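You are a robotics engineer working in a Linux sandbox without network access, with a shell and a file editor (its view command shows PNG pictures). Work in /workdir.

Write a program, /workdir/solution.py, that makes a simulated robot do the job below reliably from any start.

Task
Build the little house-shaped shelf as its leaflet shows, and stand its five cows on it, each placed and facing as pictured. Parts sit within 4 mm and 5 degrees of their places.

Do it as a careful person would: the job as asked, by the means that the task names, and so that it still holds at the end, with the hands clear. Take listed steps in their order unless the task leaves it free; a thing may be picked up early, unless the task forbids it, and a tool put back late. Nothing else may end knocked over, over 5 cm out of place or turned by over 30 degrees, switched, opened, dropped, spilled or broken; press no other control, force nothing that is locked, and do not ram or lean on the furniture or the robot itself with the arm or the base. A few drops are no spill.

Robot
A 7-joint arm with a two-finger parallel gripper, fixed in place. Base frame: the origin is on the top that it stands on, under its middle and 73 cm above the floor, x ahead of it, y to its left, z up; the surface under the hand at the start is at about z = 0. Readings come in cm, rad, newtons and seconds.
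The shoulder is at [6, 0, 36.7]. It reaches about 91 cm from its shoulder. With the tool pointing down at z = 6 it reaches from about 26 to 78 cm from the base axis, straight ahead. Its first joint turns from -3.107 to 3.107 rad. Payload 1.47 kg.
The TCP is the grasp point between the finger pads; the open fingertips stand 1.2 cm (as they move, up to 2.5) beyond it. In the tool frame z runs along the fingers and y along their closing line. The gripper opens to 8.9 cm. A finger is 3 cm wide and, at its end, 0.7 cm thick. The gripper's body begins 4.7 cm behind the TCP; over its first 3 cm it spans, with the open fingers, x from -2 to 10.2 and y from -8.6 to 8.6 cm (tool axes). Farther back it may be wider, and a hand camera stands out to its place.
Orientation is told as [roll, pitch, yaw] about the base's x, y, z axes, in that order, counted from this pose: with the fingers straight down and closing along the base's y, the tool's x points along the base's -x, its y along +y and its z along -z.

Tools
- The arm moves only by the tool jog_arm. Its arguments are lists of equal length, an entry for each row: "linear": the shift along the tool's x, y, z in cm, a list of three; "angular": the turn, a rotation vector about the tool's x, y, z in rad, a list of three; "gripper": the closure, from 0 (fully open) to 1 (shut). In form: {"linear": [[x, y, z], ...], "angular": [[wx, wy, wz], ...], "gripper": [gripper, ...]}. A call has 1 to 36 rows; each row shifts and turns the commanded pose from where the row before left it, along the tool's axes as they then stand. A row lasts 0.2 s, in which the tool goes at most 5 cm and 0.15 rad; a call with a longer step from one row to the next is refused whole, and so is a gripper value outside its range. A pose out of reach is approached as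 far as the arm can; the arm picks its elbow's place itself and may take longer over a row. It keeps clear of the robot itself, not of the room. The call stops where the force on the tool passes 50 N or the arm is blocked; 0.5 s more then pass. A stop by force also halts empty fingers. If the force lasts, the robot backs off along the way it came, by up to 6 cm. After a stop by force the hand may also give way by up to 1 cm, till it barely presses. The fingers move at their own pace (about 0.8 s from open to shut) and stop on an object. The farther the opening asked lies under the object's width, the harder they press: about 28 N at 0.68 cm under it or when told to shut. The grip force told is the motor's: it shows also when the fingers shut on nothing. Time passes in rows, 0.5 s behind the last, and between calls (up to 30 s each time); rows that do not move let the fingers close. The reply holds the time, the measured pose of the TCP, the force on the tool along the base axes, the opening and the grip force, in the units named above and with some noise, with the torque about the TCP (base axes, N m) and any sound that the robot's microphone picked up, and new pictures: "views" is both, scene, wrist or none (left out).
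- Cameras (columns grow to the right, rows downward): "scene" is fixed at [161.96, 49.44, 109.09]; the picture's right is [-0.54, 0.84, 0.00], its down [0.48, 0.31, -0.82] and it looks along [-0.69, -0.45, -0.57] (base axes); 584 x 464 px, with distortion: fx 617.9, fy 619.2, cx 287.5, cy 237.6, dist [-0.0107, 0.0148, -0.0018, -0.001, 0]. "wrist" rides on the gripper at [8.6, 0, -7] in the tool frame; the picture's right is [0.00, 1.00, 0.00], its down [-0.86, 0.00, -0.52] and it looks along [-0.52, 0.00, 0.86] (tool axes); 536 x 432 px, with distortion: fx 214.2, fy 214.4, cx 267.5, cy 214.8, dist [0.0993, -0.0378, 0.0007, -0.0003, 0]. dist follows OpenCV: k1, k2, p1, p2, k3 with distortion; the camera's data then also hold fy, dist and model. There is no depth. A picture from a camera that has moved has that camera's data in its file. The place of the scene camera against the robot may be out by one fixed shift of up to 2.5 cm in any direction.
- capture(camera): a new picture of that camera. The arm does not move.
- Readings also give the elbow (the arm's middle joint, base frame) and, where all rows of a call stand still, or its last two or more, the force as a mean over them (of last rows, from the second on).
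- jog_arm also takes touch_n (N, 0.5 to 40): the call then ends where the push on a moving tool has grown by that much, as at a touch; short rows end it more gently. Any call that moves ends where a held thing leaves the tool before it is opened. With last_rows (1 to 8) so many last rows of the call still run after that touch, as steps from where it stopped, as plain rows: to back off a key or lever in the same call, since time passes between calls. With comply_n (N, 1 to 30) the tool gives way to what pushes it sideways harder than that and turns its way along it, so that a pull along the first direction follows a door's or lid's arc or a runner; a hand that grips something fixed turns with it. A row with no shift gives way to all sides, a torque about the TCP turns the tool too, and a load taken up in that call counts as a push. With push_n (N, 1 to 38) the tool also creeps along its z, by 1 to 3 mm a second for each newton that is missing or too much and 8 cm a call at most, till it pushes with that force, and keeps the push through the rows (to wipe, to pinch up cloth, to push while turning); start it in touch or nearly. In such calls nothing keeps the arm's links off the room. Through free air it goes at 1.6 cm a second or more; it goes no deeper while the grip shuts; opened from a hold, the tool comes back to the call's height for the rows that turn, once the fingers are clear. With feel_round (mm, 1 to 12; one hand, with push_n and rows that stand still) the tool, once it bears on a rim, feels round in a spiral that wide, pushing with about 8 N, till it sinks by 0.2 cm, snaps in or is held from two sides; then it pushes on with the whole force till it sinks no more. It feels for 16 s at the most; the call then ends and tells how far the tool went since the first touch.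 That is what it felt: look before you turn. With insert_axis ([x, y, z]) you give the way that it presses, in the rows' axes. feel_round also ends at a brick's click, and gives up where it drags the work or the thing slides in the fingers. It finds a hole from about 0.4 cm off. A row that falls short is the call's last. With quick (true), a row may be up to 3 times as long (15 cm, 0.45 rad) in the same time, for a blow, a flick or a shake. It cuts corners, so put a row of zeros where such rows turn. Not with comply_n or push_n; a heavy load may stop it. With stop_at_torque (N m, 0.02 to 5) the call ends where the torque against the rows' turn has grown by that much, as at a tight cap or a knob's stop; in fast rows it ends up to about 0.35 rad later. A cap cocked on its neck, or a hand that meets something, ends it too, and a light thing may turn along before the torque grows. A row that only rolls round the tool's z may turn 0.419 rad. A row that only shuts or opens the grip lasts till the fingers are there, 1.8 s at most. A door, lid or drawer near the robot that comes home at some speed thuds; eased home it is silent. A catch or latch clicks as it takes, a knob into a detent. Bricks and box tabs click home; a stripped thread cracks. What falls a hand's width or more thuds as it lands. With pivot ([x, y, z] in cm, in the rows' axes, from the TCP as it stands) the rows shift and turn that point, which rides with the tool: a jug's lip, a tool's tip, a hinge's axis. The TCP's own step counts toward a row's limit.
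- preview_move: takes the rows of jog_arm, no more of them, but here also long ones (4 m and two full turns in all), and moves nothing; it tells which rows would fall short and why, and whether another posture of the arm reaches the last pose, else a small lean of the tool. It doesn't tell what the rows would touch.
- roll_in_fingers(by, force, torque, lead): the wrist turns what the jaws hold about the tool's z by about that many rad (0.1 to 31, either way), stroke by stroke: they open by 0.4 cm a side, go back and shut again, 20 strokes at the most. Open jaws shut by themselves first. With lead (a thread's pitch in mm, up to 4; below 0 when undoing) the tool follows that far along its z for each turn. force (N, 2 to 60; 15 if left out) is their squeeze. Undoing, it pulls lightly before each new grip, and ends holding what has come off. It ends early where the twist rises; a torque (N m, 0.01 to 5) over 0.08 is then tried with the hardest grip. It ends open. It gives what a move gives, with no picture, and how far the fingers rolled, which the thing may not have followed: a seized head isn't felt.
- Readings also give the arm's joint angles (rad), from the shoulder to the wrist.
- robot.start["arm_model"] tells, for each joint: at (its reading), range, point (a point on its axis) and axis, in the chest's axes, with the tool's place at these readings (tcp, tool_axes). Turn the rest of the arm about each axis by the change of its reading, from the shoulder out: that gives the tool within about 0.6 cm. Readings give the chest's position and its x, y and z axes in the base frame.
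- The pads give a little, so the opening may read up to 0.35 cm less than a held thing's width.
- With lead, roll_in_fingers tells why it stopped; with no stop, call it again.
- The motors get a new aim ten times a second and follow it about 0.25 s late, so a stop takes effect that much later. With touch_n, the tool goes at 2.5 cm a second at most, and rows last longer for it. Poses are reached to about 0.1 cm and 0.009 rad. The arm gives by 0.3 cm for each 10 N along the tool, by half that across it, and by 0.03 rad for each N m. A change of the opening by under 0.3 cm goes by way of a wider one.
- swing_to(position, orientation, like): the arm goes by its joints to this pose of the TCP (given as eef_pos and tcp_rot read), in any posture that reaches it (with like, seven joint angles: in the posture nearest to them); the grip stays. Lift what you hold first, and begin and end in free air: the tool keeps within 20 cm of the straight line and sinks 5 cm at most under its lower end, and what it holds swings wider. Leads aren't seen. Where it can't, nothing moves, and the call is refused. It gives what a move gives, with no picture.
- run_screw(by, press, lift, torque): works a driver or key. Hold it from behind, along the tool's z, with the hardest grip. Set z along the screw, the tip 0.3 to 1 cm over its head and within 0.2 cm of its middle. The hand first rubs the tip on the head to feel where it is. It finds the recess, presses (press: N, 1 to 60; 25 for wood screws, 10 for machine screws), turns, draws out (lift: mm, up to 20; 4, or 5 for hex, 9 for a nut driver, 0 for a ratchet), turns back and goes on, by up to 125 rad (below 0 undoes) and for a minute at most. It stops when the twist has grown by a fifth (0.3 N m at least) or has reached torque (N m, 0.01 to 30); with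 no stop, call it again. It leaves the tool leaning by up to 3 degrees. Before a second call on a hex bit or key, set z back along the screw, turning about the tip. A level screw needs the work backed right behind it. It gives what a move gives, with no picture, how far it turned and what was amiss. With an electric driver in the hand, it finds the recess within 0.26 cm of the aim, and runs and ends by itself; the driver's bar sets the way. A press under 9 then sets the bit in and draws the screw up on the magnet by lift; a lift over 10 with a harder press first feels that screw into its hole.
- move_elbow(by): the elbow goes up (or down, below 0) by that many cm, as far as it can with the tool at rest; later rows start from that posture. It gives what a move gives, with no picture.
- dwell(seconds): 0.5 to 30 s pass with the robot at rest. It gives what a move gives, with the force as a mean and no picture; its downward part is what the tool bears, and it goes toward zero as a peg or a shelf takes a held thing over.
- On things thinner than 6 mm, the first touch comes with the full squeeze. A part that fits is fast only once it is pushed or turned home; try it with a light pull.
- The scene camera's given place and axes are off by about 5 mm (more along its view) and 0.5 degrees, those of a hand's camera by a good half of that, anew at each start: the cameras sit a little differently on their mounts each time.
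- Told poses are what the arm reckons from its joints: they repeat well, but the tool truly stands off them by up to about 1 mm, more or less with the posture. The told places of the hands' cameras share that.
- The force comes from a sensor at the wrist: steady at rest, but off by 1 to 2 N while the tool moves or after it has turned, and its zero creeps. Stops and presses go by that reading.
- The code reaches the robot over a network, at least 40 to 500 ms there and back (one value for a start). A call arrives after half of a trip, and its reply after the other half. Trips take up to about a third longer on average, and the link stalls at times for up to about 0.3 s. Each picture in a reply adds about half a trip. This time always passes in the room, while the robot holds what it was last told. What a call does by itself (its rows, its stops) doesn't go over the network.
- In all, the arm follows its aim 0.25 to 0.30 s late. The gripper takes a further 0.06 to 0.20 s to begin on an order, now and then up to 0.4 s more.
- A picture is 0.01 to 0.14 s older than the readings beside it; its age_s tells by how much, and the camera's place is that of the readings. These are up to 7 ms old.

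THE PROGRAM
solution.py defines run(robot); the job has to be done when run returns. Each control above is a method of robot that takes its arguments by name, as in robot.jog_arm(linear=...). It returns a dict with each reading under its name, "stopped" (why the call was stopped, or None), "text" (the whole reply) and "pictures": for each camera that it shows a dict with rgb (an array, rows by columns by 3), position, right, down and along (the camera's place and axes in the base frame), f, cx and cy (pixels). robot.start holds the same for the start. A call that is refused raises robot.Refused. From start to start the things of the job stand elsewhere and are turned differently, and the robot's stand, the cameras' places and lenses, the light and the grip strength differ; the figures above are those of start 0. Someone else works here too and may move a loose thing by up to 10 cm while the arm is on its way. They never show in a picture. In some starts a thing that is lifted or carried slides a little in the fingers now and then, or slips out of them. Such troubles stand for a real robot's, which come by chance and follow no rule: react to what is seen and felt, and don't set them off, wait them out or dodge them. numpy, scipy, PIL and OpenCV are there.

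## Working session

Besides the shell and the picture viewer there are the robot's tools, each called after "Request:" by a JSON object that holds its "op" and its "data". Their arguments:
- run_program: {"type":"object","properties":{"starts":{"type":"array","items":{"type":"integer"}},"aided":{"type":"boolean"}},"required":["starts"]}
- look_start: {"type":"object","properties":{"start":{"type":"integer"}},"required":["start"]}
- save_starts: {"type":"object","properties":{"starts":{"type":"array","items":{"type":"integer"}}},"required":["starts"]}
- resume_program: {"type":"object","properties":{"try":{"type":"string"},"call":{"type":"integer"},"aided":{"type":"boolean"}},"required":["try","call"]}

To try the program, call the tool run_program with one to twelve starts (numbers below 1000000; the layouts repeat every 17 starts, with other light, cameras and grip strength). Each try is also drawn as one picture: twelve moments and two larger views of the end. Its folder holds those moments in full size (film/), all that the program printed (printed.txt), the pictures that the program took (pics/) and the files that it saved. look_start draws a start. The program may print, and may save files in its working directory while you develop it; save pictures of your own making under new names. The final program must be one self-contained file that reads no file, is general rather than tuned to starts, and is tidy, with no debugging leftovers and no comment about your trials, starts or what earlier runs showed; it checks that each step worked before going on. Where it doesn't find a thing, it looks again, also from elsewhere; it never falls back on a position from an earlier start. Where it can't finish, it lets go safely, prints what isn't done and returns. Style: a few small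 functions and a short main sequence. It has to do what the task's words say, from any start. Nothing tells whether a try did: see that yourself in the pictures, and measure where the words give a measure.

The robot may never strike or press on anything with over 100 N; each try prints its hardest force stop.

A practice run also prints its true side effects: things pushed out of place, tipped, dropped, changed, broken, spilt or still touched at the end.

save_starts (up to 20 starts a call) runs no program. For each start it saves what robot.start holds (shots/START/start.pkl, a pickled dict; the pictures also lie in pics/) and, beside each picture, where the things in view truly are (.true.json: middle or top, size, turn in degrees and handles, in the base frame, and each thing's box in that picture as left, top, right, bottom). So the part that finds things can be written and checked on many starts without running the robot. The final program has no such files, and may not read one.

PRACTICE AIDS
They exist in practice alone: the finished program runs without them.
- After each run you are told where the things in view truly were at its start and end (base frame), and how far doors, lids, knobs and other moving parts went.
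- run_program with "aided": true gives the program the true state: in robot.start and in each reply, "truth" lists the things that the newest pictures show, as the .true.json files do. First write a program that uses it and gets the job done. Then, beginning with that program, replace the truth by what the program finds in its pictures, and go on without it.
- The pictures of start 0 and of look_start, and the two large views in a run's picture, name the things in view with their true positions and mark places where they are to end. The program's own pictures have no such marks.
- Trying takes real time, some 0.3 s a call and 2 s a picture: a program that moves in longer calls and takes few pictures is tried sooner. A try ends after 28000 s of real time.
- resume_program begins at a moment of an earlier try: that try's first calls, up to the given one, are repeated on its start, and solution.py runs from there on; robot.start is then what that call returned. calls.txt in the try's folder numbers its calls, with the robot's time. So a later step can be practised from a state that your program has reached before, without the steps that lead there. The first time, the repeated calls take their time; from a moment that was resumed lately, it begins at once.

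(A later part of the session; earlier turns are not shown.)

View /workdir/v/a.png

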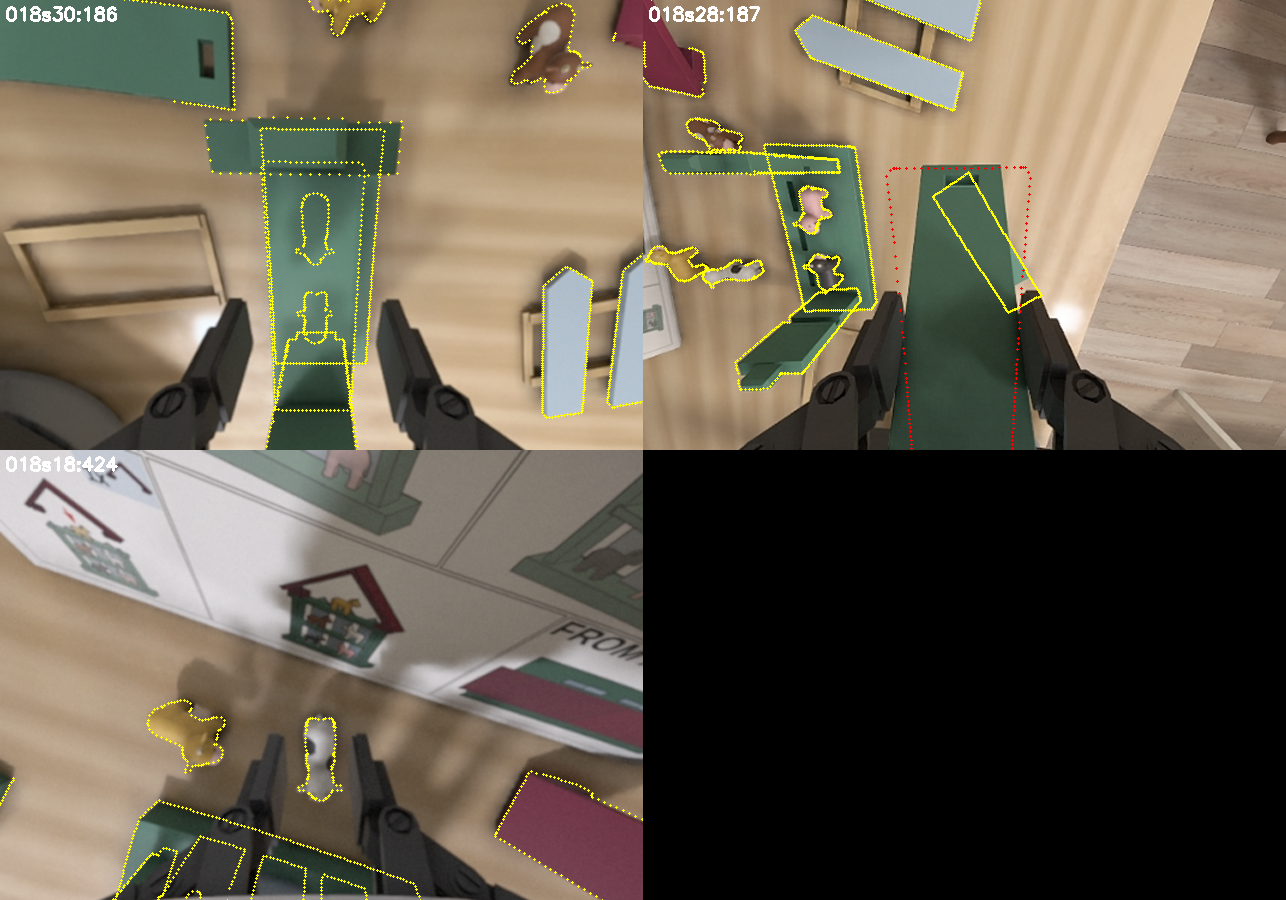

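```bash
cd /workdir; wc src/*.py; cat src/a_geom.py src/b_arm.py
```

```text
  282  1921 14117 src/a_geom.py
  110   637  5863 src/b_arm.py
  230  1659 13706 src/c_vis.py
  297  1946 16426 src/d_bench.py
  184  1355 10874 src/d_plan.py
  334  1709 15204 src/e_skill.py
 1437  9227 76190 total
"""Builds the house-shaped cow shelf in the order of its leaflet.

Parts are found by fitting their shapes to the hand camera's pictures. Lengths are in cm and
poses are 4 x 4 matrices. In the plinth's frame x is to the right, y to the back and z up.
"""
from collections import namedtuple
from contextlib import suppress
from functools import cache, cached_property
from itertools import compress, islice, product

import cv2
import numpy as np
from numpy.linalg import inv, norm
from scipy.ndimage import gaussian_filter, map_coordinates, maximum_filter1d
from scipy.optimize import least_squares
from scipy.spatial import ConvexHull, cKDTree
from scipy.spatial.transform import Rotation


class Setback(Exception):
    """A step did not go as planned."""


class Mishap(Setback):
    """A part slipped or was moved; the same plan may work the next time."""


# ---------------------------------------------------------------- geometry

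def pose(x=0, y=0, z=0, yaw=0, pitch=0, roll=0):
    return screw([x, y, z, *Rotation.from_euler("ZYX", [yaw, pitch, roll], degrees=True).as_rotvec()])


def screw(six):
    """The pose made of a shift and a rotation vector."""
    result = np.eye(4)
    result[:3, 3], result[:3, :3] = six[:3], Rotation.from_rotvec(six[3:6]).as_matrix()
    return result


def offset(a, b):
    """The shift and the rotation vector that lead from pose a to pose b, in a's axes."""
    step = inv(a) @ b
    return step[..., :3, 3], Rotation.from_matrix(step[..., :3, :3]).as_rotvec()


def near(a, b, cm, degrees):
    shift, turn = offset(a, b)
    return norm(shift) < cm and norm(turn) < np.radians(degrees)


def up(height, place):
    return pose(z=height) @ place


def apply(poses, points):
    return np.asarray(points) @ poses[..., :3, :3].swapaxes(-1, -2) + poses[..., None, :3, 3]


def box(xs, ys, zs):
    return list(product(xs, ys, zs))


def both(value):
    return -value, value


def prism(half_width, *profile):
    return [(x, y, z) for x, z in profile for y in both(half_width)]


def capsule(*spheres):
    rays = np.array([ray for ray in product(range(-2, 3), repeat=3) if 2 in np.abs(ray)])
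    return np.vstack([middle + radius * rays / norm(rays, axis=1)[:, None] for *middle, radius in spheres])


def mirrored(solids, signs):
    return solids + [np.multiply(solid, signs) for solid in solids]


def skin(solids, spacing):
    """Points all over the surface of some convex solids."""
    points = []
    for hull in map(ConvexHull, solids):
        for corners in hull.points[hull.simplices]:
            n = int(norm(np.ptp(corners, axis=0)) / spacing) + 1
            i, j = np.triu_indices(n + 1)
            points.append(np.c_[i, j - i, n - j] @ corners / n)
    points = np.vstack([*solids, *points])
    return points[np.unique(np.round(points / spacing), axis=0, return_index=True)[1]]


# ---------------------------------------------------------------- the hand and the kit

DOWN = pose(pitch=180)
OVER = pose(roll=180)
HAND_CAMERA = 8.6, 0, -7
ROBOT_STAND = [box(both(14), (-10.5, 24), (9, 10)), box((-13, -8), (17.5, 22.5), (99, 100))]
FOREARM = skin([capsule((0, 0.3, 0, 3.9), (0, -6, 0, 3.9), (0, -6, -8, 3.9), (0, 0, -24, 4.5))], 0.8)


def fingertip(opening):
    """How far the fingers reach beyond the TCP."""
    return np.sqrt(5.7 ** 2 - (opening / 2 - 0.83) ** 2) - 3.2


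def hand_solids(opening):
    y, z = opening / 2, fingertip(opening)
    finger = [box(both(1.55), (y, y + 0.7), (z - 4.2, z - 0.2)) + box(both(1.35), (y, y + 0.7), [z]),
              box(both(0.8), (y, y + 1.5), (z - 4.7, z - 1.05)),
              box(both(1.45), (y + 0.65, y + 1.6), (z - 5.3, z - 4.2)) + box(both(1.9), (0.8, 1.8), [-7.9]),
              box(both(1), [y + 1.8], [z - 4.6]) + box(both(1), (1, 5.3), [-10])
              + box(both(1), [5.55 + 0.76 * y], (-3.55 - 0.76 * y, -4.5 - 0.76 * y))]
    body = [box(both(2.2), both(3.8), [-4.7]) + box(both(3.75), both(4), [-15.5]),
            box(both(4), both(4), (-24, -15.5)), box((-5.6, -3), both(2), (-12.4, -8.65))]
    camera = [prism(1.25, (8, -8.2), (10.2, -7), (11.3, -8.9), (9.2, -10.2)),
              prism(0.5, (3.3, -12.6), (8.4, -9.1), (9, -9.9), (3.9, -13.4))]
    return mirrored(finger, (1, -1, 1)) + body + camera


@cache
def hand_skin(opening):
    return skin(hand_solids(opening), 0.5)


@cache
def hand_faces(opening):
    return [ConvexHull(solid).equations for solid in hand_solids(opening)]


def room(tool, opening, points):
    """How far the hand stays from some points."""
    points = apply(inv(tool), points).T
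    return min((faces[:, :3] @ points + faces[:, 3:]).max(axis=0).min() for faces in hand_faces(opening))


class Grasp:
    """The tool's pose in a part's frame, the part's width between the pads, and how doubtful the hold is."""

    def __init__(self, tool, width, doubt):
        self.tool, self.width, self.doubt = tool, width, doubt


def grasps(width, spots, leans, rolls=(0,), frame=np.eye(4), turns=(0, 180), doubt=0):
    """Ways to pinch a part along the frame's y, the best first.

    The pads' lowest corner lies at a spot (x, z). The hand leans toward +x and rolls toward -y.
    At turn 0 the camera is on the side of -x.
    """
    return [Grasp(frame @ pose(roll=roll) @ pose(x, 0, z, pitch=lean) @ pose(-1.55 * np.sign(lean), 0, fingertip(width), turn) @ DOWN,
                  width, doubt + abs(roll) / 50) for turn, (x, z), lean, roll in product(turns, spots, leans, rolls)]


def board_grasps(xs, end, width, thickness, faces=(np.eye(4),)):
    """Ways to shift a board, however it lies: across a face at these xs, from an end, or by a long edge."""
    spots, result = [(x, 0.1 - thickness / 2) for x in xs], []
    for face in faces:
        result += grasps(width, spots, (0, 30, -30, 55, -55), frame=face)
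        result += grasps(width, [(x, thickness / 2 - 0.35) for x in xs], (0, 15, -15), frame=face, doubt=0.5)
        for roll in (10, 20, 32):
            result += grasps(width, [(x, 0.25 - thickness / 2 - width * roll / 120) for x in xs], (0, 25, -25), both(roll), face)
    for sign in (1, -1):
        result += grasps(width, [(0.9, -1.6), (-0.9, -1.6)], (15, -15), frame=pose(sign * end, pitch=sign * 90), doubt=0.3)
        result += grasps(thickness, [(0, -2.4)], [0], frame=pose(sign * end, pitch=sign * 90) @ pose(yaw=90), doubt=0.3)
        result += grasps(thickness, [(x, -1.4) for x in xs], (0, 30, -30), frame=pose(0, sign * width / 2, roll=-sign * 90))
    return result


class Kind:
    """A sort of part: its shape, how it may rest, the grasps to mount it and those to shift it."""

    def __init__(self, name, colours, solids, rests, firm=(), rough=(), cuts=()):
        self.name, self.colours, self.solids, self.rests = name, colours, solids, rests
        self.is_cow = name.endswith("cow")
        self.firm, self.rough, self.cuts = firm, rough, cuts

    @cached_property
    def skin(self):
        return skin(self.solids, 0.25)

    @cached_property
    def probes(self):
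        return np.random.default_rng(0).choice(self.skin, 120, replace=False)

    @cached_property
    def faces(self):
        return [ConvexHull(solid).equations for solid in self.solids]

    @cached_property
    def grasps(self):
        """The firm grasps, and the rough ones in which nothing but the pads meets the part."""
        return self.firm + [grasp for grasp in self.rough if room(grasp.tool, grasp.width + 1, self.skin[::2]) > 0.1
                            and room(grasp.tool, grasp.width - 0.8, self.skin[::2]) < -0.1]


def cow(colour, *patches):
    head = 1.39, 0, 1.39, 0.89
    legs = [capsule((hoof, 0.56, -1.95, 0.47), (hip, 0.43, -0.57, 0.6)) for hoof, hip in ((-1.64, -1.75), (0.89, 0.58))]
    solids = [capsule((-1.52, 0, -0.08, 1.03), (0.48, 0, -0.06, 0.96)), capsule((0.5, 0, 0.1, 0.7), head),
              capsule(head, (2.15, 0, 1.03, 0.54)), capsule(*[(1.4, y, 1.82, 0.15) for y in both(1.23)])]
    nose_to_rump = [Grasp(pose(0.1, 0, 0.47, pitch=-13) @ pose(yaw=90 + skew, pitch=angle)
                          @ pose(side * (1.55 - depth), 0, fingertip(5.3) - depth, turn) @ DOWN, 5.3, 0.6 + abs(skew) / 50)
                    for skew, depth, angles in ((0, 0.72, range(-180, 180, 5)), (23, 0.95, both(55)), (-23, 0.95, both(55)))
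                    for angle, side, turn in product(angles, (1, -1), (0, 180))]
    return Kind(colour + " cow", dict.fromkeys(("pink", *patches), 0.15) | {colour: 1}, solids + mirrored(legs, (1, -1, 1)),
                [pose(z=2.39)] + [pose(z=z, pitch=pitch, roll=sign * roll) for z, pitch, roll in ((1.2, -3, 86), (1.5, -17, 128)) for sign in (1, -1)],
                grasps(2, [(-0.6, -2)], [0]) + grasps(2, [(-0.45, -2)], [18]) + grasps(2, [(-0.65, -1.4), (-0.6, -1.25)], [27]) + grasps(2, [(-0.8, -1.2)], [32]),
                grasps(2, [(-1.8, -1.9)], (-20, -40))
                + [grasp for spot, leans in (((-0.6, -1.3), (0, 24)), ((-1.9, -1.3), (-10, -25, -40)))
                   for grasp in grasps(2, [spot], leans, (12, -12, 20, -20), doubt=0.2)] + nose_to_rump
                + grasps(2, [(-0.8, -0.5), (-1.6, 0.6)], (0, -20, 20), (0, 15, -15, 28, -28), OVER, doubt=0.4)
                + [grasp for roll in both(90) for grasp in grasps(3.4, [(-1.4, -1)], (0, 30, -30), frame=pose(z=-0.72, roll=roll), doubt=0.5)])


PLINTH = Kind("plinth", {"green": 1}, [box(both(11), both(4.7), (0, 2.2))], [pose()],
              cuts=[box((x - 0.54, x + 0.54), (-2.54, 1.54), [2.2]) for x in both(8.8)]
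              + [box((x - 1.84, x + 1.84), (2.61, 3.29), [2.2]) for x in (-5.2, 0, 5.2)])
SIDE = Kind("side board", {"green": 1},
            [box((-7.2, 6.6), both(2.8), (-0.7, 0.1)), box((-7.2, -0.85), both(2.8), both(0.7)),
             box((0.23, 6.6), both(2.8), both(0.7)),
             box((-8.68, -7.2), both(2), both(0.5)) + box([-8.8], both(1.88), both(0.38)),
             box((6.6, 8.5), both(1.1), both(0.5)) + box([8.8], both(0.8), both(0.2))],
            [pose(z=z, roll=roll) for roll in (0, 180) for z in (0.7, 1.7)],
            [grasp for frame in (pose(), OVER)
             for grasp in grasps(5.6, [(2, -0.62), (5.3, -0.62)], (45, 55, 35, 25), frame=frame, turns=[0])],
            board_grasps((-3, 2.5, -6, 5.5), 6.6, 5.6, 1.4, (pose(), OVER))
            + grasps(4, [(-9, -0.4)], [0], (0, 20, -20), doubt=0.3) + grasps(2.2, [(8.4, -0.45)], [0], (0, 28, -28), doubt=0.3),
            cuts=[box((-0.85, 0.23), both(2.8), [0.7])])
SLAT = Kind("slat", {"slat": 1, "black": 0.1, "white": 0.1}, [box((-8.8, 7.2), both(1.8), both(0.3)) + box([8.8], [0], both(0.3))],
            [pose(z=0.3), pose(z=1.3)],
            grasps(3.6, [(1.8, -0.7), (5.7, -0.7)], (45, 35, 55, 66), turns=[0])
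            + grasps(3.6, [(1.8, -0.33), (5.7, -0.33)], (45, 35, 55), turns=[0], doubt=0.6),
            board_grasps((-0.5, 4, -4.5, -8), 8.5, 3.6, 0.6))
SHELF = Kind("shelf board", {"green": 1},
             [box(both(8.65), both(2.55), both(0.5)) + box(both(8.4), both(2.82), both(0.35))], [pose(z=0.5)],
             grasps(5.6, [(0, -0.4)], (0, 12, -12, 25, -25)),
             board_grasps((0, 4, -4, 7, -7), 8.6, 5.6, 1))
TOP = Kind("top board", {"green": 1}, [box(both(10.4), both(2.8), both(0.5))], [pose(z=0.5)],
           grasps(5.6, [(2.6, -0.45), (-2.6, -0.45)], (42, -42)) + grasps(5.6, [(9, -0.4), (-9, -0.4)], [0]),
           board_grasps((0, 4, -4, 8, -8), 10.4, 5.6, 1),
           cuts=[box((x - 0.57, x + 0.57), both(1.16), [0.5]) for x in both(8.8)])
ROOF = Kind("roof", {"roof": 1},
            mirrored([prism(2.8, (0, 11.2), (0, 10), (11.5, 0.25), (12.1, 0.95)), box((7.5, 10.4), both(2.8), (0, 1.2))], (-1, 1, 1)),
            [pose(), pose(0, 5.6, 2.8, roll=90), pose(-4, 0, 8.55, pitch=139.7)],
            grasps(5.6, [(0, 8.2)], (0, 20, -20, 40, -40)),
            grasps(5.6, [(6, 3.5), (-6, 3.5)], (0, 30, -30))
            + [grasp for x, slope in ((4.5, -139.7), (-4.5, -40.3))
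               for grasp in grasps(0.92, [(0, -0.2)], (45, 55, 35), frame=pose(x, 0, 6.8, pitch=slope, roll=-90))]
            + [grasp for pitch in (60, -60, 100, -100) for grasp in grasps(5.6, [(0, -2.6)], (0, 20, -20), frame=pose(z=10.6, pitch=pitch), doubt=0.3)])
BLACK, PINK, BROWN, WHITE, YELLOW = cow("black", "white", "slat"), cow("pink", "brown"), cow("brown", "white"), cow("white", "black"), cow("yellow")
LEAFLET = Kind("leaflet", {"white": 1, "slat": 0.5}, [prism(21, (-9.65, 0), (3.85, 26.5), (4, 26.4), (-9.4, 0))], [pose()])
WALL = [box((12, 16), both(60), (59, 60))]

Fit = namedtuple("Fit", "lead_in axes depth caught aim stride tries room")
Step = namedtuple("Step", "kind homes fit")


def step(kind, fit, x, y, z, yaws, pitch=0):
    """A part's place on the plinth, in each of the turns that look alike."""
    return Step(kind, [pose(x, y, z, yaw, pitch) for yaw in yaws], fit)


# How a part goes in: from the lead-in point, against the z of the axes, and so deep. It is caught in its
# opening when only so much is left. The tries at the opening spread from the aim by the stride along x and y.
# Room is what the hand needs around it.
MORTISE = Fit((0, 0, 4.5), pose(), 1.6, 0.8, (0, 0), (0.12, 0.07), 16, 0.25)
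SLOT = Fit((0, 1, 3), pose(), 1.6, 0.8, (0, 0), (0.03, 0.05), 30, 0.1)
GROOVES = Fit((0, 0, 8), pose(roll=90), 5.6, 4.8, (0, 0.06), (0.07, 0.1), 8, 1)
TENONS = Fit((0, 0, 3.5), pose(), 2.2, 1.3, (0, 0), (0.15, 0.15), 7, 0.1)
TENON_ENDS = Fit((0, 0, 2.5), pose(), 1.2, 0.45, (0, 0), (0.15, 0.15), 8, 0.25)
STANDING = Fit((0, 0, 1.5), pose(), 0, 2, (0, 0), (0, 0), 0, 0.27)

STEPS = [step(SIDE, MORTISE, -8.8, -0.5, 9.4, [180], -90), step(SIDE, MORTISE, 8.8, -0.5, 9.4, [0], -90),
         step(BLACK, STANDING, -4, -0.5, 4.59, [0]), step(PINK, STANDING, 4, -0.5, 4.59, [180]),
         step(SHELF, GROOVES, 0, -0.5, 9.1, [0, 180]),
         *[step(SLAT, SLOT, x, 2.95, 9.4, [90, -90], -90) for x in (-5.2, 5.2, 0)],
         step(BROWN, STANDING, -4, -0.5, 11.95, [0]), step(WHITE, STANDING, 4, -0.5, 11.95, [180]),
         step(TOP, TENONS, 0, -0.5, 16.5, [0, 180]),
         step(YELLOW, STANDING, 0, -0.5, 19.39, [0]),
         step(ROOF, TENON_ENDS, 0, -0.5, 17, [0, 180])]


# ---------------------------------------------------------------- the arm

class Arm:
    """The robot's kinematics and its plain moves."""

    def __init__(self, robot):
        self.robot, self.reply, self.closure, self.held_width = robot, robot.start, 0.0, None
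        self.model = {key: np.array(robot.start["arm_model"][key], float) for key in ("at", "range", "axis", "point")}
        self.model["axis"] /= norm(self.model["axis"], axis=1)[:, None]
        self.model["point"] += robot.start["chest position"]
        self.first = self.aim = self.tool

    @property
    def tool(self):
        return pose(*self.reply["eef_pos"], *np.degrees(self.reply["tcp_rot"])[::-1]) @ DOWN

    @property
    def joints(self):
        return np.array(self.reply["joint angles"])

    @property
    def opening(self):
        return round(self.reply["width"], 1)

    def forward(self, postures):
        """The tool's poses, and the joints' axes and places, for some postures."""
        moved, axes, points = np.tile(np.eye(4), (len(postures), 1, 1)), [], []
        for axis, point, angles in zip(self.model["axis"], self.model["point"], (postures - self.model["at"]).T):
            axes.append(moved[:, :3, :3] @ axis)
            points.append(apply(moved, [point])[:, 0])
            moved[:, :3, :3] = moved[:, :3, :3] @ Rotation.from_rotvec(np.outer(angles, axis)).as_matrix()
            moved[:, :3, 3] = points[-1] - moved[:, :3, :3] @ point
        return moved @ self.first, np.stack(axes, 1), np.stack(points, 1)

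    def wrists(self, postures):
        """The forearm's poses for some postures."""
        _, axes, points = self.forward(postures)
        return np.stack([np.cross(axes[:, 5], axes[:, 4]), axes[:, 5], axes[:, 4], points[:, 5]], axis=2)

    def solve(self, goals, seed=None):
        """Postures for some poses of the tool, near the seed or elbow-up, and which of them get there with ease."""
        goals = np.array(goals)
        low, high = self.model["range"].T + [[0.1], [-0.1]]
        low[1:4], high[2] = (-0.9, -1.15, 0.55), 1.15
        postures, keenness = np.tile([0, 0.3, 0, 1.6, 0, 1.2, 0], (len(goals), 1)), np.array([1, 1, 0.4, 1, 0.7, 1, 1])
        wrist = apply(goals, [(0, 0, -24)])[:, 0] - self.model["point"][0]
        postures[:, 0] = np.arctan2(wrist[:, 1], wrist[:, 0])
        if seed is not None:
            postures[:] = seed
        for turn in range(48 if seed is None else 24):
            tools, axes, points = self.forward(postures)
            miss = np.c_[(goals - tools)[:, :3, 3] / 30, Rotation.from_matrix((goals @ inv(tools))[:, :3, :3]).as_rotvec()]
            if seed is None and turn in (0, 1, 2, 18):
                postures[:, 6] = (postures[:, 6] + (miss[:, 3:] * axes[:, 6]).sum(axis=1) + np.pi) % (2 * np.pi) - np.pi
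                continue
            ease = np.where((postures == low) | (postures == high), 0.05, keenness)
            slopes = np.dstack([np.cross(axes, tools[:, None, :3, 3] - points) / 30, axes]) * ease[..., None]
            change = (slopes @ np.linalg.solve(slopes.swapaxes(1, 2) @ slopes + 0.002 * np.eye(6), miss[..., None]))[..., 0] * ease
            postures += change / np.maximum(1, abs(change).max(axis=1) / 0.3)[:, None]
            bounded = 6 if seed is None and turn < 18 else 7
            postures[:, :bounded] = np.clip(postures, low, high)[:, :bounded]
        return postures, abs(miss).max(axis=1) < 0.003

    def note(self, reply, aim):
        self.reply = reply
        self.aim = self.tool if reply["stopped"] else aim
        if self.held_width and ("left the tool" in (reply["stopped"] or "") or abs(self.opening - self.held_width) > 0.5):
            self.held_width = None
            raise Mishap("the part slipped out of the fingers")

    def rows(self, poses, **options):
        """Goes through the poses, one a row. Returns why it stopped early, or None."""
        for first in range(0, len(poses), 36):
            batch = np.array([self.aim, *poses[first:first + 36]])
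            shifts, turns = offset(batch[:-1], batch[1:])
            self.note(self.robot.jog_arm(linear=shifts.tolist(), angular=turns.tolist(),
                                         gripper=[self.closure] * len(shifts), **options), batch[-1])
            if self.reply["stopped"]:
                break
        return self.reply["stopped"]

    def swing(self, start, end):
        """Goes by the joints from one posture to another, in stages that keep it on that path."""
        stages = np.linspace(start, end, int(abs(end - start).max() / 1.2) + 2)
        for before, posture in zip(stages, stages[1:]):
            path = self.forward(np.linspace(before, posture, 30))[0]
            angles = Rotation.from_matrix((path[-1] @ inv(DOWN))[:3, :3]).as_euler("xyz")
            try:
                self.note(self.robot.swing_to(position=path[-1, :3, 3].tolist(), orientation=angles.tolist(), like=posture.tolist()), path[-1])
            except self.robot.Refused:
                self.rows(path)
            if self.reply["stopped"]:
                raise Setback(self.reply["stopped"])

    def go(self, goal, pace=1.5, **options):
        """Goes straight to the goal through what should be free air."""
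        if not near(self.aim, goal, 0.01, 0.05) and self.line(goal, pace, **options):
            raise Setback(self.reply["stopped"])

    def line(self, goal, pace=1.5, **options):
        """Goes straight to the goal at pace cm a row. Returns why it stopped early, or None."""
        six = np.r_[offset(self.aim, goal)]
        n = int(max(norm(six[:3]) / pace, norm(six[3:]) / 0.05)) + 1
        return self.rows([self.aim @ screw(six * (i + 1) / n) for i in range(n)], **options)

    def open(self, width):
        self.closure, self.held_width = float(np.clip(1 - width / 8.88, 0, 1)), None
        self.rows([self.aim] * 4)
```

```bash
cd /workdir; cat src/c_vis.py
```

```text
# ---------------------------------------------------------------- seeing

# Log red/green, log green/blue and log brightness, each less that of the table's wood.
PALETTE = [("wood", 0, 0, 0), ("wood", 0.06, 0.09, -0.6), ("green", -0.55, -0.07, -0.2), ("green", -0.42, -0.03, -1.2),
           ("slat", -0.29, -0.35, 0), ("slat", -0.26, -0.24, -0.55),
           ("roof", 0.65, -0.48, -1.2), ("black", -0.08, -0.15, -1), ("black", -0.15, -0.26, -0.7),
           ("white", -0.15, -0.23, 0.3), ("pink", 0.11, -0.23, 0), ("brown", 0.23, 0.03, -0.55),
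           ("yellow", 0.06, 0.42, 0), ("blue", -0.45, -1, -1)]
COLOUR_SCALE = np.array([[8, 12, 0], [21, -14, 0], [0, 0, 2.5]])
FAR = 200


def sample(image, pixels):
    """The image's values at fractional pixels; 0 outside."""
    at = np.float32(pixels).reshape(-1, pixels.shape[-2], 2)
    return cv2.remap(image, at, None, cv2.INTER_LINEAR).reshape(pixels.shape[:-1] + image.shape[2:])


class View:
    """A picture whose pixels are labelled by colour. The array mount corrects the camera's told place."""

    def __init__(self, picture, mount):
        self.picture, self.mount, self.told = picture, mount, np.eye(4)
        self.told[:3] = np.transpose([picture[key] for key in ("right", "down", "along", "position")])
        self.rgb = cv2.GaussianBlur(np.float32(picture["rgb"]), (0, 0), 0.7)
        tone = np.log(self.rgb + 4) @ np.float32([[1, 0, 0], [-1, 1, 1], [0, -1, 0]])
        woody = ((tone > (0.1, 0.15, 3.8)) & (tone < (0.55, 0.7, 6))).all(axis=2)
        wood = np.median(tone[woody], axis=0) if woody.any() else np.array([0.22, 0.3, 4.9])
        green = (abs(tone - wood - (-0.55, -0.07, -0.2)) < (0.15, 0.15, 0.5)).all(axis=2)
        if green.sum() > 500:
            wood[:2] = 0.4 * wood[:2] + 0.6 * (np.median(tone[green], axis=0)[:2] + (0.57, 0.07))
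        self.label = cKDTree([COLOUR_SCALE @ entry[1:] for entry in PALETTE]).query((tone - wood) @ COLOUR_SCALE.T)[1]
        self.robot = np.zeros(self.label.shape, bool)

    def local(self, points):
        return apply(inv(self.told @ screw(self.mount)), points)

    def project(self, points):
        x, y, z = np.moveaxis(self.local(points), -1, 0)
        z = np.maximum(z, np.hypot(x, y) / 1.7)
        x, y, (k1, k2, p1, p2, _) = x / z, y / z, self.picture["dist"]
        r = x * x + y * y
        gain = 1 + k1 * r + k2 * r * r + 2 * p1 * y + 2 * p2 * x
        return np.stack([(x * gain + p2 * r) * self.picture["f"] + self.picture["cx"],
                         (y * gain + p1 * r) * self.picture["fy"] + self.picture["cy"]], axis=-1)

    def coloured(self, colours):
        return np.float32([colours.get(entry[0], 0) for entry in PALETTE])[self.label]

    def silhouette(self, solids, place, rim=0):
        mask = np.zeros(self.label.shape, np.uint8)
        for solid in solids:
            corners = apply(place, solid)
            if len(corners) < 20:
                corners = np.linspace(corners[:, None], corners, 5).reshape(-1, 3)
            corners = corners[self.local(corners)[:, 2] > 0.5]
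            if len(corners):
                cv2.fillConvexPoly(mask, cv2.convexHull(np.int32(self.project(corners) * 16)), 1, shift=4)
        return cv2.dilate(mask, None, iterations=rim) > 0

    @cached_property
    def rays(self):
        lens = np.array([[self.picture["f"], 0, self.picture["cx"]], [0, self.picture["fy"], self.picture["cy"]], [0, 0, 1]])
        pixels = np.float32(np.dstack(np.indices(self.label.shape)[::-1]))
        rays = cv2.undistortPoints(pixels.reshape(-1, 1, 2), lens, np.array(self.picture["dist"], float))
        return np.dstack([rays.reshape(pixels.shape), np.ones(self.label.shape)])

    def depths(self, kind, place):
        """How far ahead a part is at each pixel."""
        depths = np.full(self.label.shape, FAR, np.float32)
        for solid, faces in zip(kind.solids, kind.faces):
            mask, faces = self.silhouette([solid], place, 1), faces @ inv(place) @ self.told @ screw(self.mount)
            depths[mask] = np.minimum(depths[mask], (faces[:, 3] / np.maximum(-self.rays[mask] @ faces[:, :3].T, 0.01)).max(axis=1))
        return depths

    def tally(self, kind, points, limit):
        """For each point: how much it shows of a part's colour, and whether it is in sight."""
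        pixels = self.project(points)
        seen = sample(limit, pixels) > np.maximum(self.local(points)[..., 2] - 0.3, 1)
        return np.array([sample(self.coloured(kind.colours), pixels) * seen, seen])

    def outline(self, solids, place):
        """Points on the outline of some solids, in their frame, and the outward normals in the picture."""
        points, ahead = [], []
        for solid in solids:
            rays = self.local(apply(place, solid))
            ring = np.array(solid)[cv2.convexHull(np.float32(rays[:, :2] / np.maximum(rays[:, 2:], 0.1)), returnPoints=False)[:, 0]]
            ring = np.vstack([ring, ring[:1]])
            way = np.r_[0, np.cumsum(norm(np.diff(ring, axis=0), axis=1))]
            for into, lead in ((points, 0), (ahead, 0.01)):
                into.extend(np.transpose([np.interp(np.arange(0.15, way[-1] - 0.02, 0.3) + lead, way, axis) for axis in ring.T]))
        pixels = self.project(apply(place, points))
        normals = (self.project(apply(place, ahead)) - pixels)[:, ::-1] * (1, -1)
        normals /= norm(normals, axis=1)[:, None] + 1e-9
        outer = sample(np.float32(self.silhouette(solids, place)), pixels + 2 * normals) < 0.3
        return np.array(points)[outer], normals[outer]

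    def edges(self, kind, place, limit, span, close):
        """Points of a part's outline and cuts that are in plain view, with the edges found within span pixels of them."""
        rings = [self.outline(solids, place) for solids in [kind.solids] + [[cut] for cut in kind.cuts]
                 if solids is kind.solids or (inv(place) @ self.told)[2, 3] > 4]
        points, normals = map(np.vstack, zip(*rings))
        on_cut = np.arange(len(points)) >= len(rings[0][0])
        across = self.project(apply(place, points))[:, None] + np.arange(-span - 2, span + 2.1, 0.25)[:, None] * normals[:, None]
        clear = sample(limit, across) > np.maximum(self.local(apply(place, points))[:, 2:] - 0.6, 1)
        seen = clear[:, 4 * span:-4 * span].all(axis=1)
        own, rgb = sample(np.float32(self.coloured(kind.colours) > 0), across) * clear, sample(self.rgb, across)
        rise, inner, outer = rgb[:, 4:] - rgb[:, :-4], own[:, :-16], own[:, 16:]
        slope = np.where(on_cut[:, None], rise[..., 1], norm(rise, axis=2))
        slope, crest = slope[:, 6:-6], (slope == maximum_filter1d(slope, 7))[:, 6:-6]
        appeal = slope * crest * np.where(on_cut[:, None], outer * close, np.maximum(inner - outer > 0.4, 0.4 * inner * close))
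        peak = appeal.argmax(axis=1)[:, None]
        weight = np.maximum(slope - 0.7 * np.take_along_axis(slope, peak, 1), 1e-9) * (abs(np.arange(slope.shape[1]) - peak) < 5)
        found = (weight[..., None] * across[:, 8:-8]).sum(axis=1) / weight.sum(axis=1)[:, None]
        found[appeal.max(axis=1) < 2] = np.nan
        return Edges(points[seen], normals[seen], found[seen], on_cut[seen], seen.mean())


Edges = namedtuple("Edges", "points normals found on_cut in_view")
Match = namedtuple("Match", "place quality in_view cuts")
RESTING, SEATED, FREE = (3, 3, 0.03, 0.001, 0.001, 0.5), (0.3, 0.3, 0.1, 0.02, 0.02, 0.1), (1, 1, 1, 0.3, 0.3, 0.3)


def refine(kind, guess, sights, play=RESTING, axes=None, spans=(6, 4, 2, 2), calibrate=False):
    """Fits a part's edges to some sights: pairs of a view and how far it sees at each pixel.

    play is how far the part may plausibly be off along and about the given axes.
    """
    axes, mount = pose(*guess[:3, 3]) if axes is None else axes, sights[0][0].mount
    scale = np.r_[play, [0.3] * 3, [0.01] * 3][:12 if calibrate else 6]
    state = np.r_[np.zeros(6), mount][:len(scale)] / scale

    def misses(state):
        if calibrate:
            mount[:] = (state * scale)[6:]
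        place = axes @ screw(state * scale) @ inv(axes) @ guess
        return place, np.concatenate([((view.project(apply(place, some.points)) - some.found) * some.normals).sum(axis=1)
                                      for (view, _), some in zip(sights, edges)])

    def residuals(state):
        place, miss = misses(state)
        miss = np.nan_to_num(miss) / (0.25 * span)
        return np.r_[np.sign(miss) * np.sqrt(np.log1p(miss ** 2)) * 0.4, state]

    place, vague = guess, kind.is_cow and min(view.local([guess[:3, 3]])[0, 2] for view, _ in sights) < 25
    for span in spans:
        edges = [view.edges(kind, place, limit, span + vague, span < 4) for view, limit in sights]
        state = least_squares(residuals, state, method="lm", xtol=1e-4, ftol=1e-4).x
        place, miss = misses(state)
    met, on_cut = abs(miss) < 1.3 + 0.8 * vague, np.concatenate([some.on_cut for some in edges])
    coloured, seen = sum(view.tally(kind, apply(place, kind.probes), limit).sum(axis=1) for view, limit in sights)
    quality = agreement(np.vstack([some.normals for some in edges])[~on_cut], met[~on_cut])
    return Match(place, quality * min(1, 2 * coloured / (seen + 1)), max(some.in_view for some in edges),
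                 (met[on_cut] - 0.25).sum() / (on_cut.sum() + 5))


def agreement(normals, met):
    """The share of the outline that met an edge, with most weight on the direction in which it is least."""
    share, slack = met.sum() / (len(met) + 3), 6 * np.eye(2)
    return np.linalg.eigvals(inv(normals.T @ normals + slack) @ (normals[met].T @ normals[met] + share * slack)).real.min()


def colour_share(kind, points, sights):
    """For each point, the share of the sights in which it has the part's colour."""
    coloured, seen = sum(view.tally(kind, points, limit) for view, limit in sights)
    return (coloured + 0.06) / (seen + 0.3)


def resting_guesses(kind, rest, sights, middle, radius):
    """The poses on the table around a point that best explain where the part's colour is in the pictures."""
    body = apply(rest, kind.skin)
    cell = max(0.5, abs(body).max() / 22)
    size = int(radius / cell) + 30
    ground = np.moveaxis(np.mgrid[-size:size, -size:size] * cell, 0, -1) + middle[:2]
    cells = np.array([np.dstack([ground, np.full(ground.shape[:2], z)]) for z in np.arange(0, body[:, 2].max() + cell, cell)])
    share = colour_share(kind, cells, sights)
    i, j = np.nonzero((share.max(axis=0) > 0.5) & (norm(ground - middle[:2], axis=2) < radius))
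    probes = np.random.default_rng(0).uniform(-28, 28, (20000, 2))
    gap, nearest = cKDTree(body[:, :2] / cell).query(probes, distance_upper_bound=3)

    def mean_share(chosen, yaw):
        x, y, z = np.int32(np.round(apply(pose(yaw=yaw), np.c_[probes[chosen], body[nearest[chosen], 2] / cell][:100]))).T
        return share[z, i[:, None] + x, j[:, None] + y].mean(axis=1)

    yaws, spots = np.arange(0, 360, 5), ground[i, j]
    score = np.array([mean_share(gap < 0.3, yaw) * (1 - mean_share(abs(gap - 2) < 0.8, yaw)) ** 2 for yaw in yaws])
    for _ in range(6 if len(spots) else 0):
        turn, spot = np.unravel_index(score.argmax(), score.shape)
        yield pose(*spots[spot], 0, yaws[turn]) @ rest
        score[np.ix_(np.cos(np.radians(yaws - yaws[turn])) > 0.6, norm(spots - spots[spot], axis=1) < 6 * cell)] = 0


def free_guesses(kind, sights, middle, radius):
    """Poses at any height and tilt in which the part fills the space that has its colour, found by random climbing."""
    random, cell, size = np.random.default_rng(0), 0.4, norm(kind.probes, axis=1).mean()
    corner, n = np.r_[middle[:2] - radius - 2 * size, -2 * cell], int((2 * radius + 4 * size) / cell)
    share = colour_share(kind, np.moveaxis(np.mgrid[:n, :n, :72], 0, -1) * cell + corner, sights) ** 3
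    share[..., :2] = 0
    fields = [gaussian_filter(share, blur) - 0.7 * gaussian_filter(share, 6) for blur in (2, 0.7)]
    odds = np.maximum(fields[0], 1e-3).ravel() ** 3
    shifts = np.transpose(np.unravel_index(random.choice(odds.size, 400, p=odds / odds.sum()), share.shape)) * cell
    turns, body = Rotation.random(400, random).as_matrix(), kind.probes - kind.probes.mean(axis=0)
    for field, strides in zip(fields, (np.linspace(0.4 * size, 0.4, 50), np.linspace(0.5, 0.1, 70))):
        scores = np.full(400, -1.0)
        for stride in strides:
            new_shifts = shifts + random.normal(0, stride / 2, (400, 3))
            new_turns = turns @ Rotation.from_rotvec(random.normal(0, stride / 2, (400, 3)) / (body.var(axis=0).sum() - body.var(axis=0)) ** 0.5).as_matrix()
            new_scores = map_coordinates(field, (new_turns @ body.T + new_shifts[..., None]).swapaxes(0, 1) / cell, order=1).mean(axis=1)
            better = new_scores > scores
            shifts[better], turns[better], scores[better] = new_shifts[better], new_turns[better], new_scores[better]
    for _ in range(10):
        i = scores.argmax()
        yield screw([*shifts[i] + corner, *Rotation.from_matrix(turns[i]).as_rotvec()]) @ pose(*-kind.probes.mean(axis=0))
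        scores[(norm(shifts - shifts[i], axis=1) < 2) & (norm(turns - turns[i], axis=(1, 2)) < 0.8)] = -1


def merit(match):
    return match.quality * min(1, 1.5 * match.in_view) + 0.4 * match.cuts


def best(matches):
    return max(matches, default=Match(None, 0, 0, 0), key=merit)


def search(kind, sights, middle, radius, fallen=False):
    """Matches for a part that rests on the table within radius of a point."""
    return [refine(kind, guess, sights) for rest in kind.rests[:1 if kind.is_cow and not fallen else None]
            for guess in resting_guesses(kind, rest, sights, middle, radius)]
```

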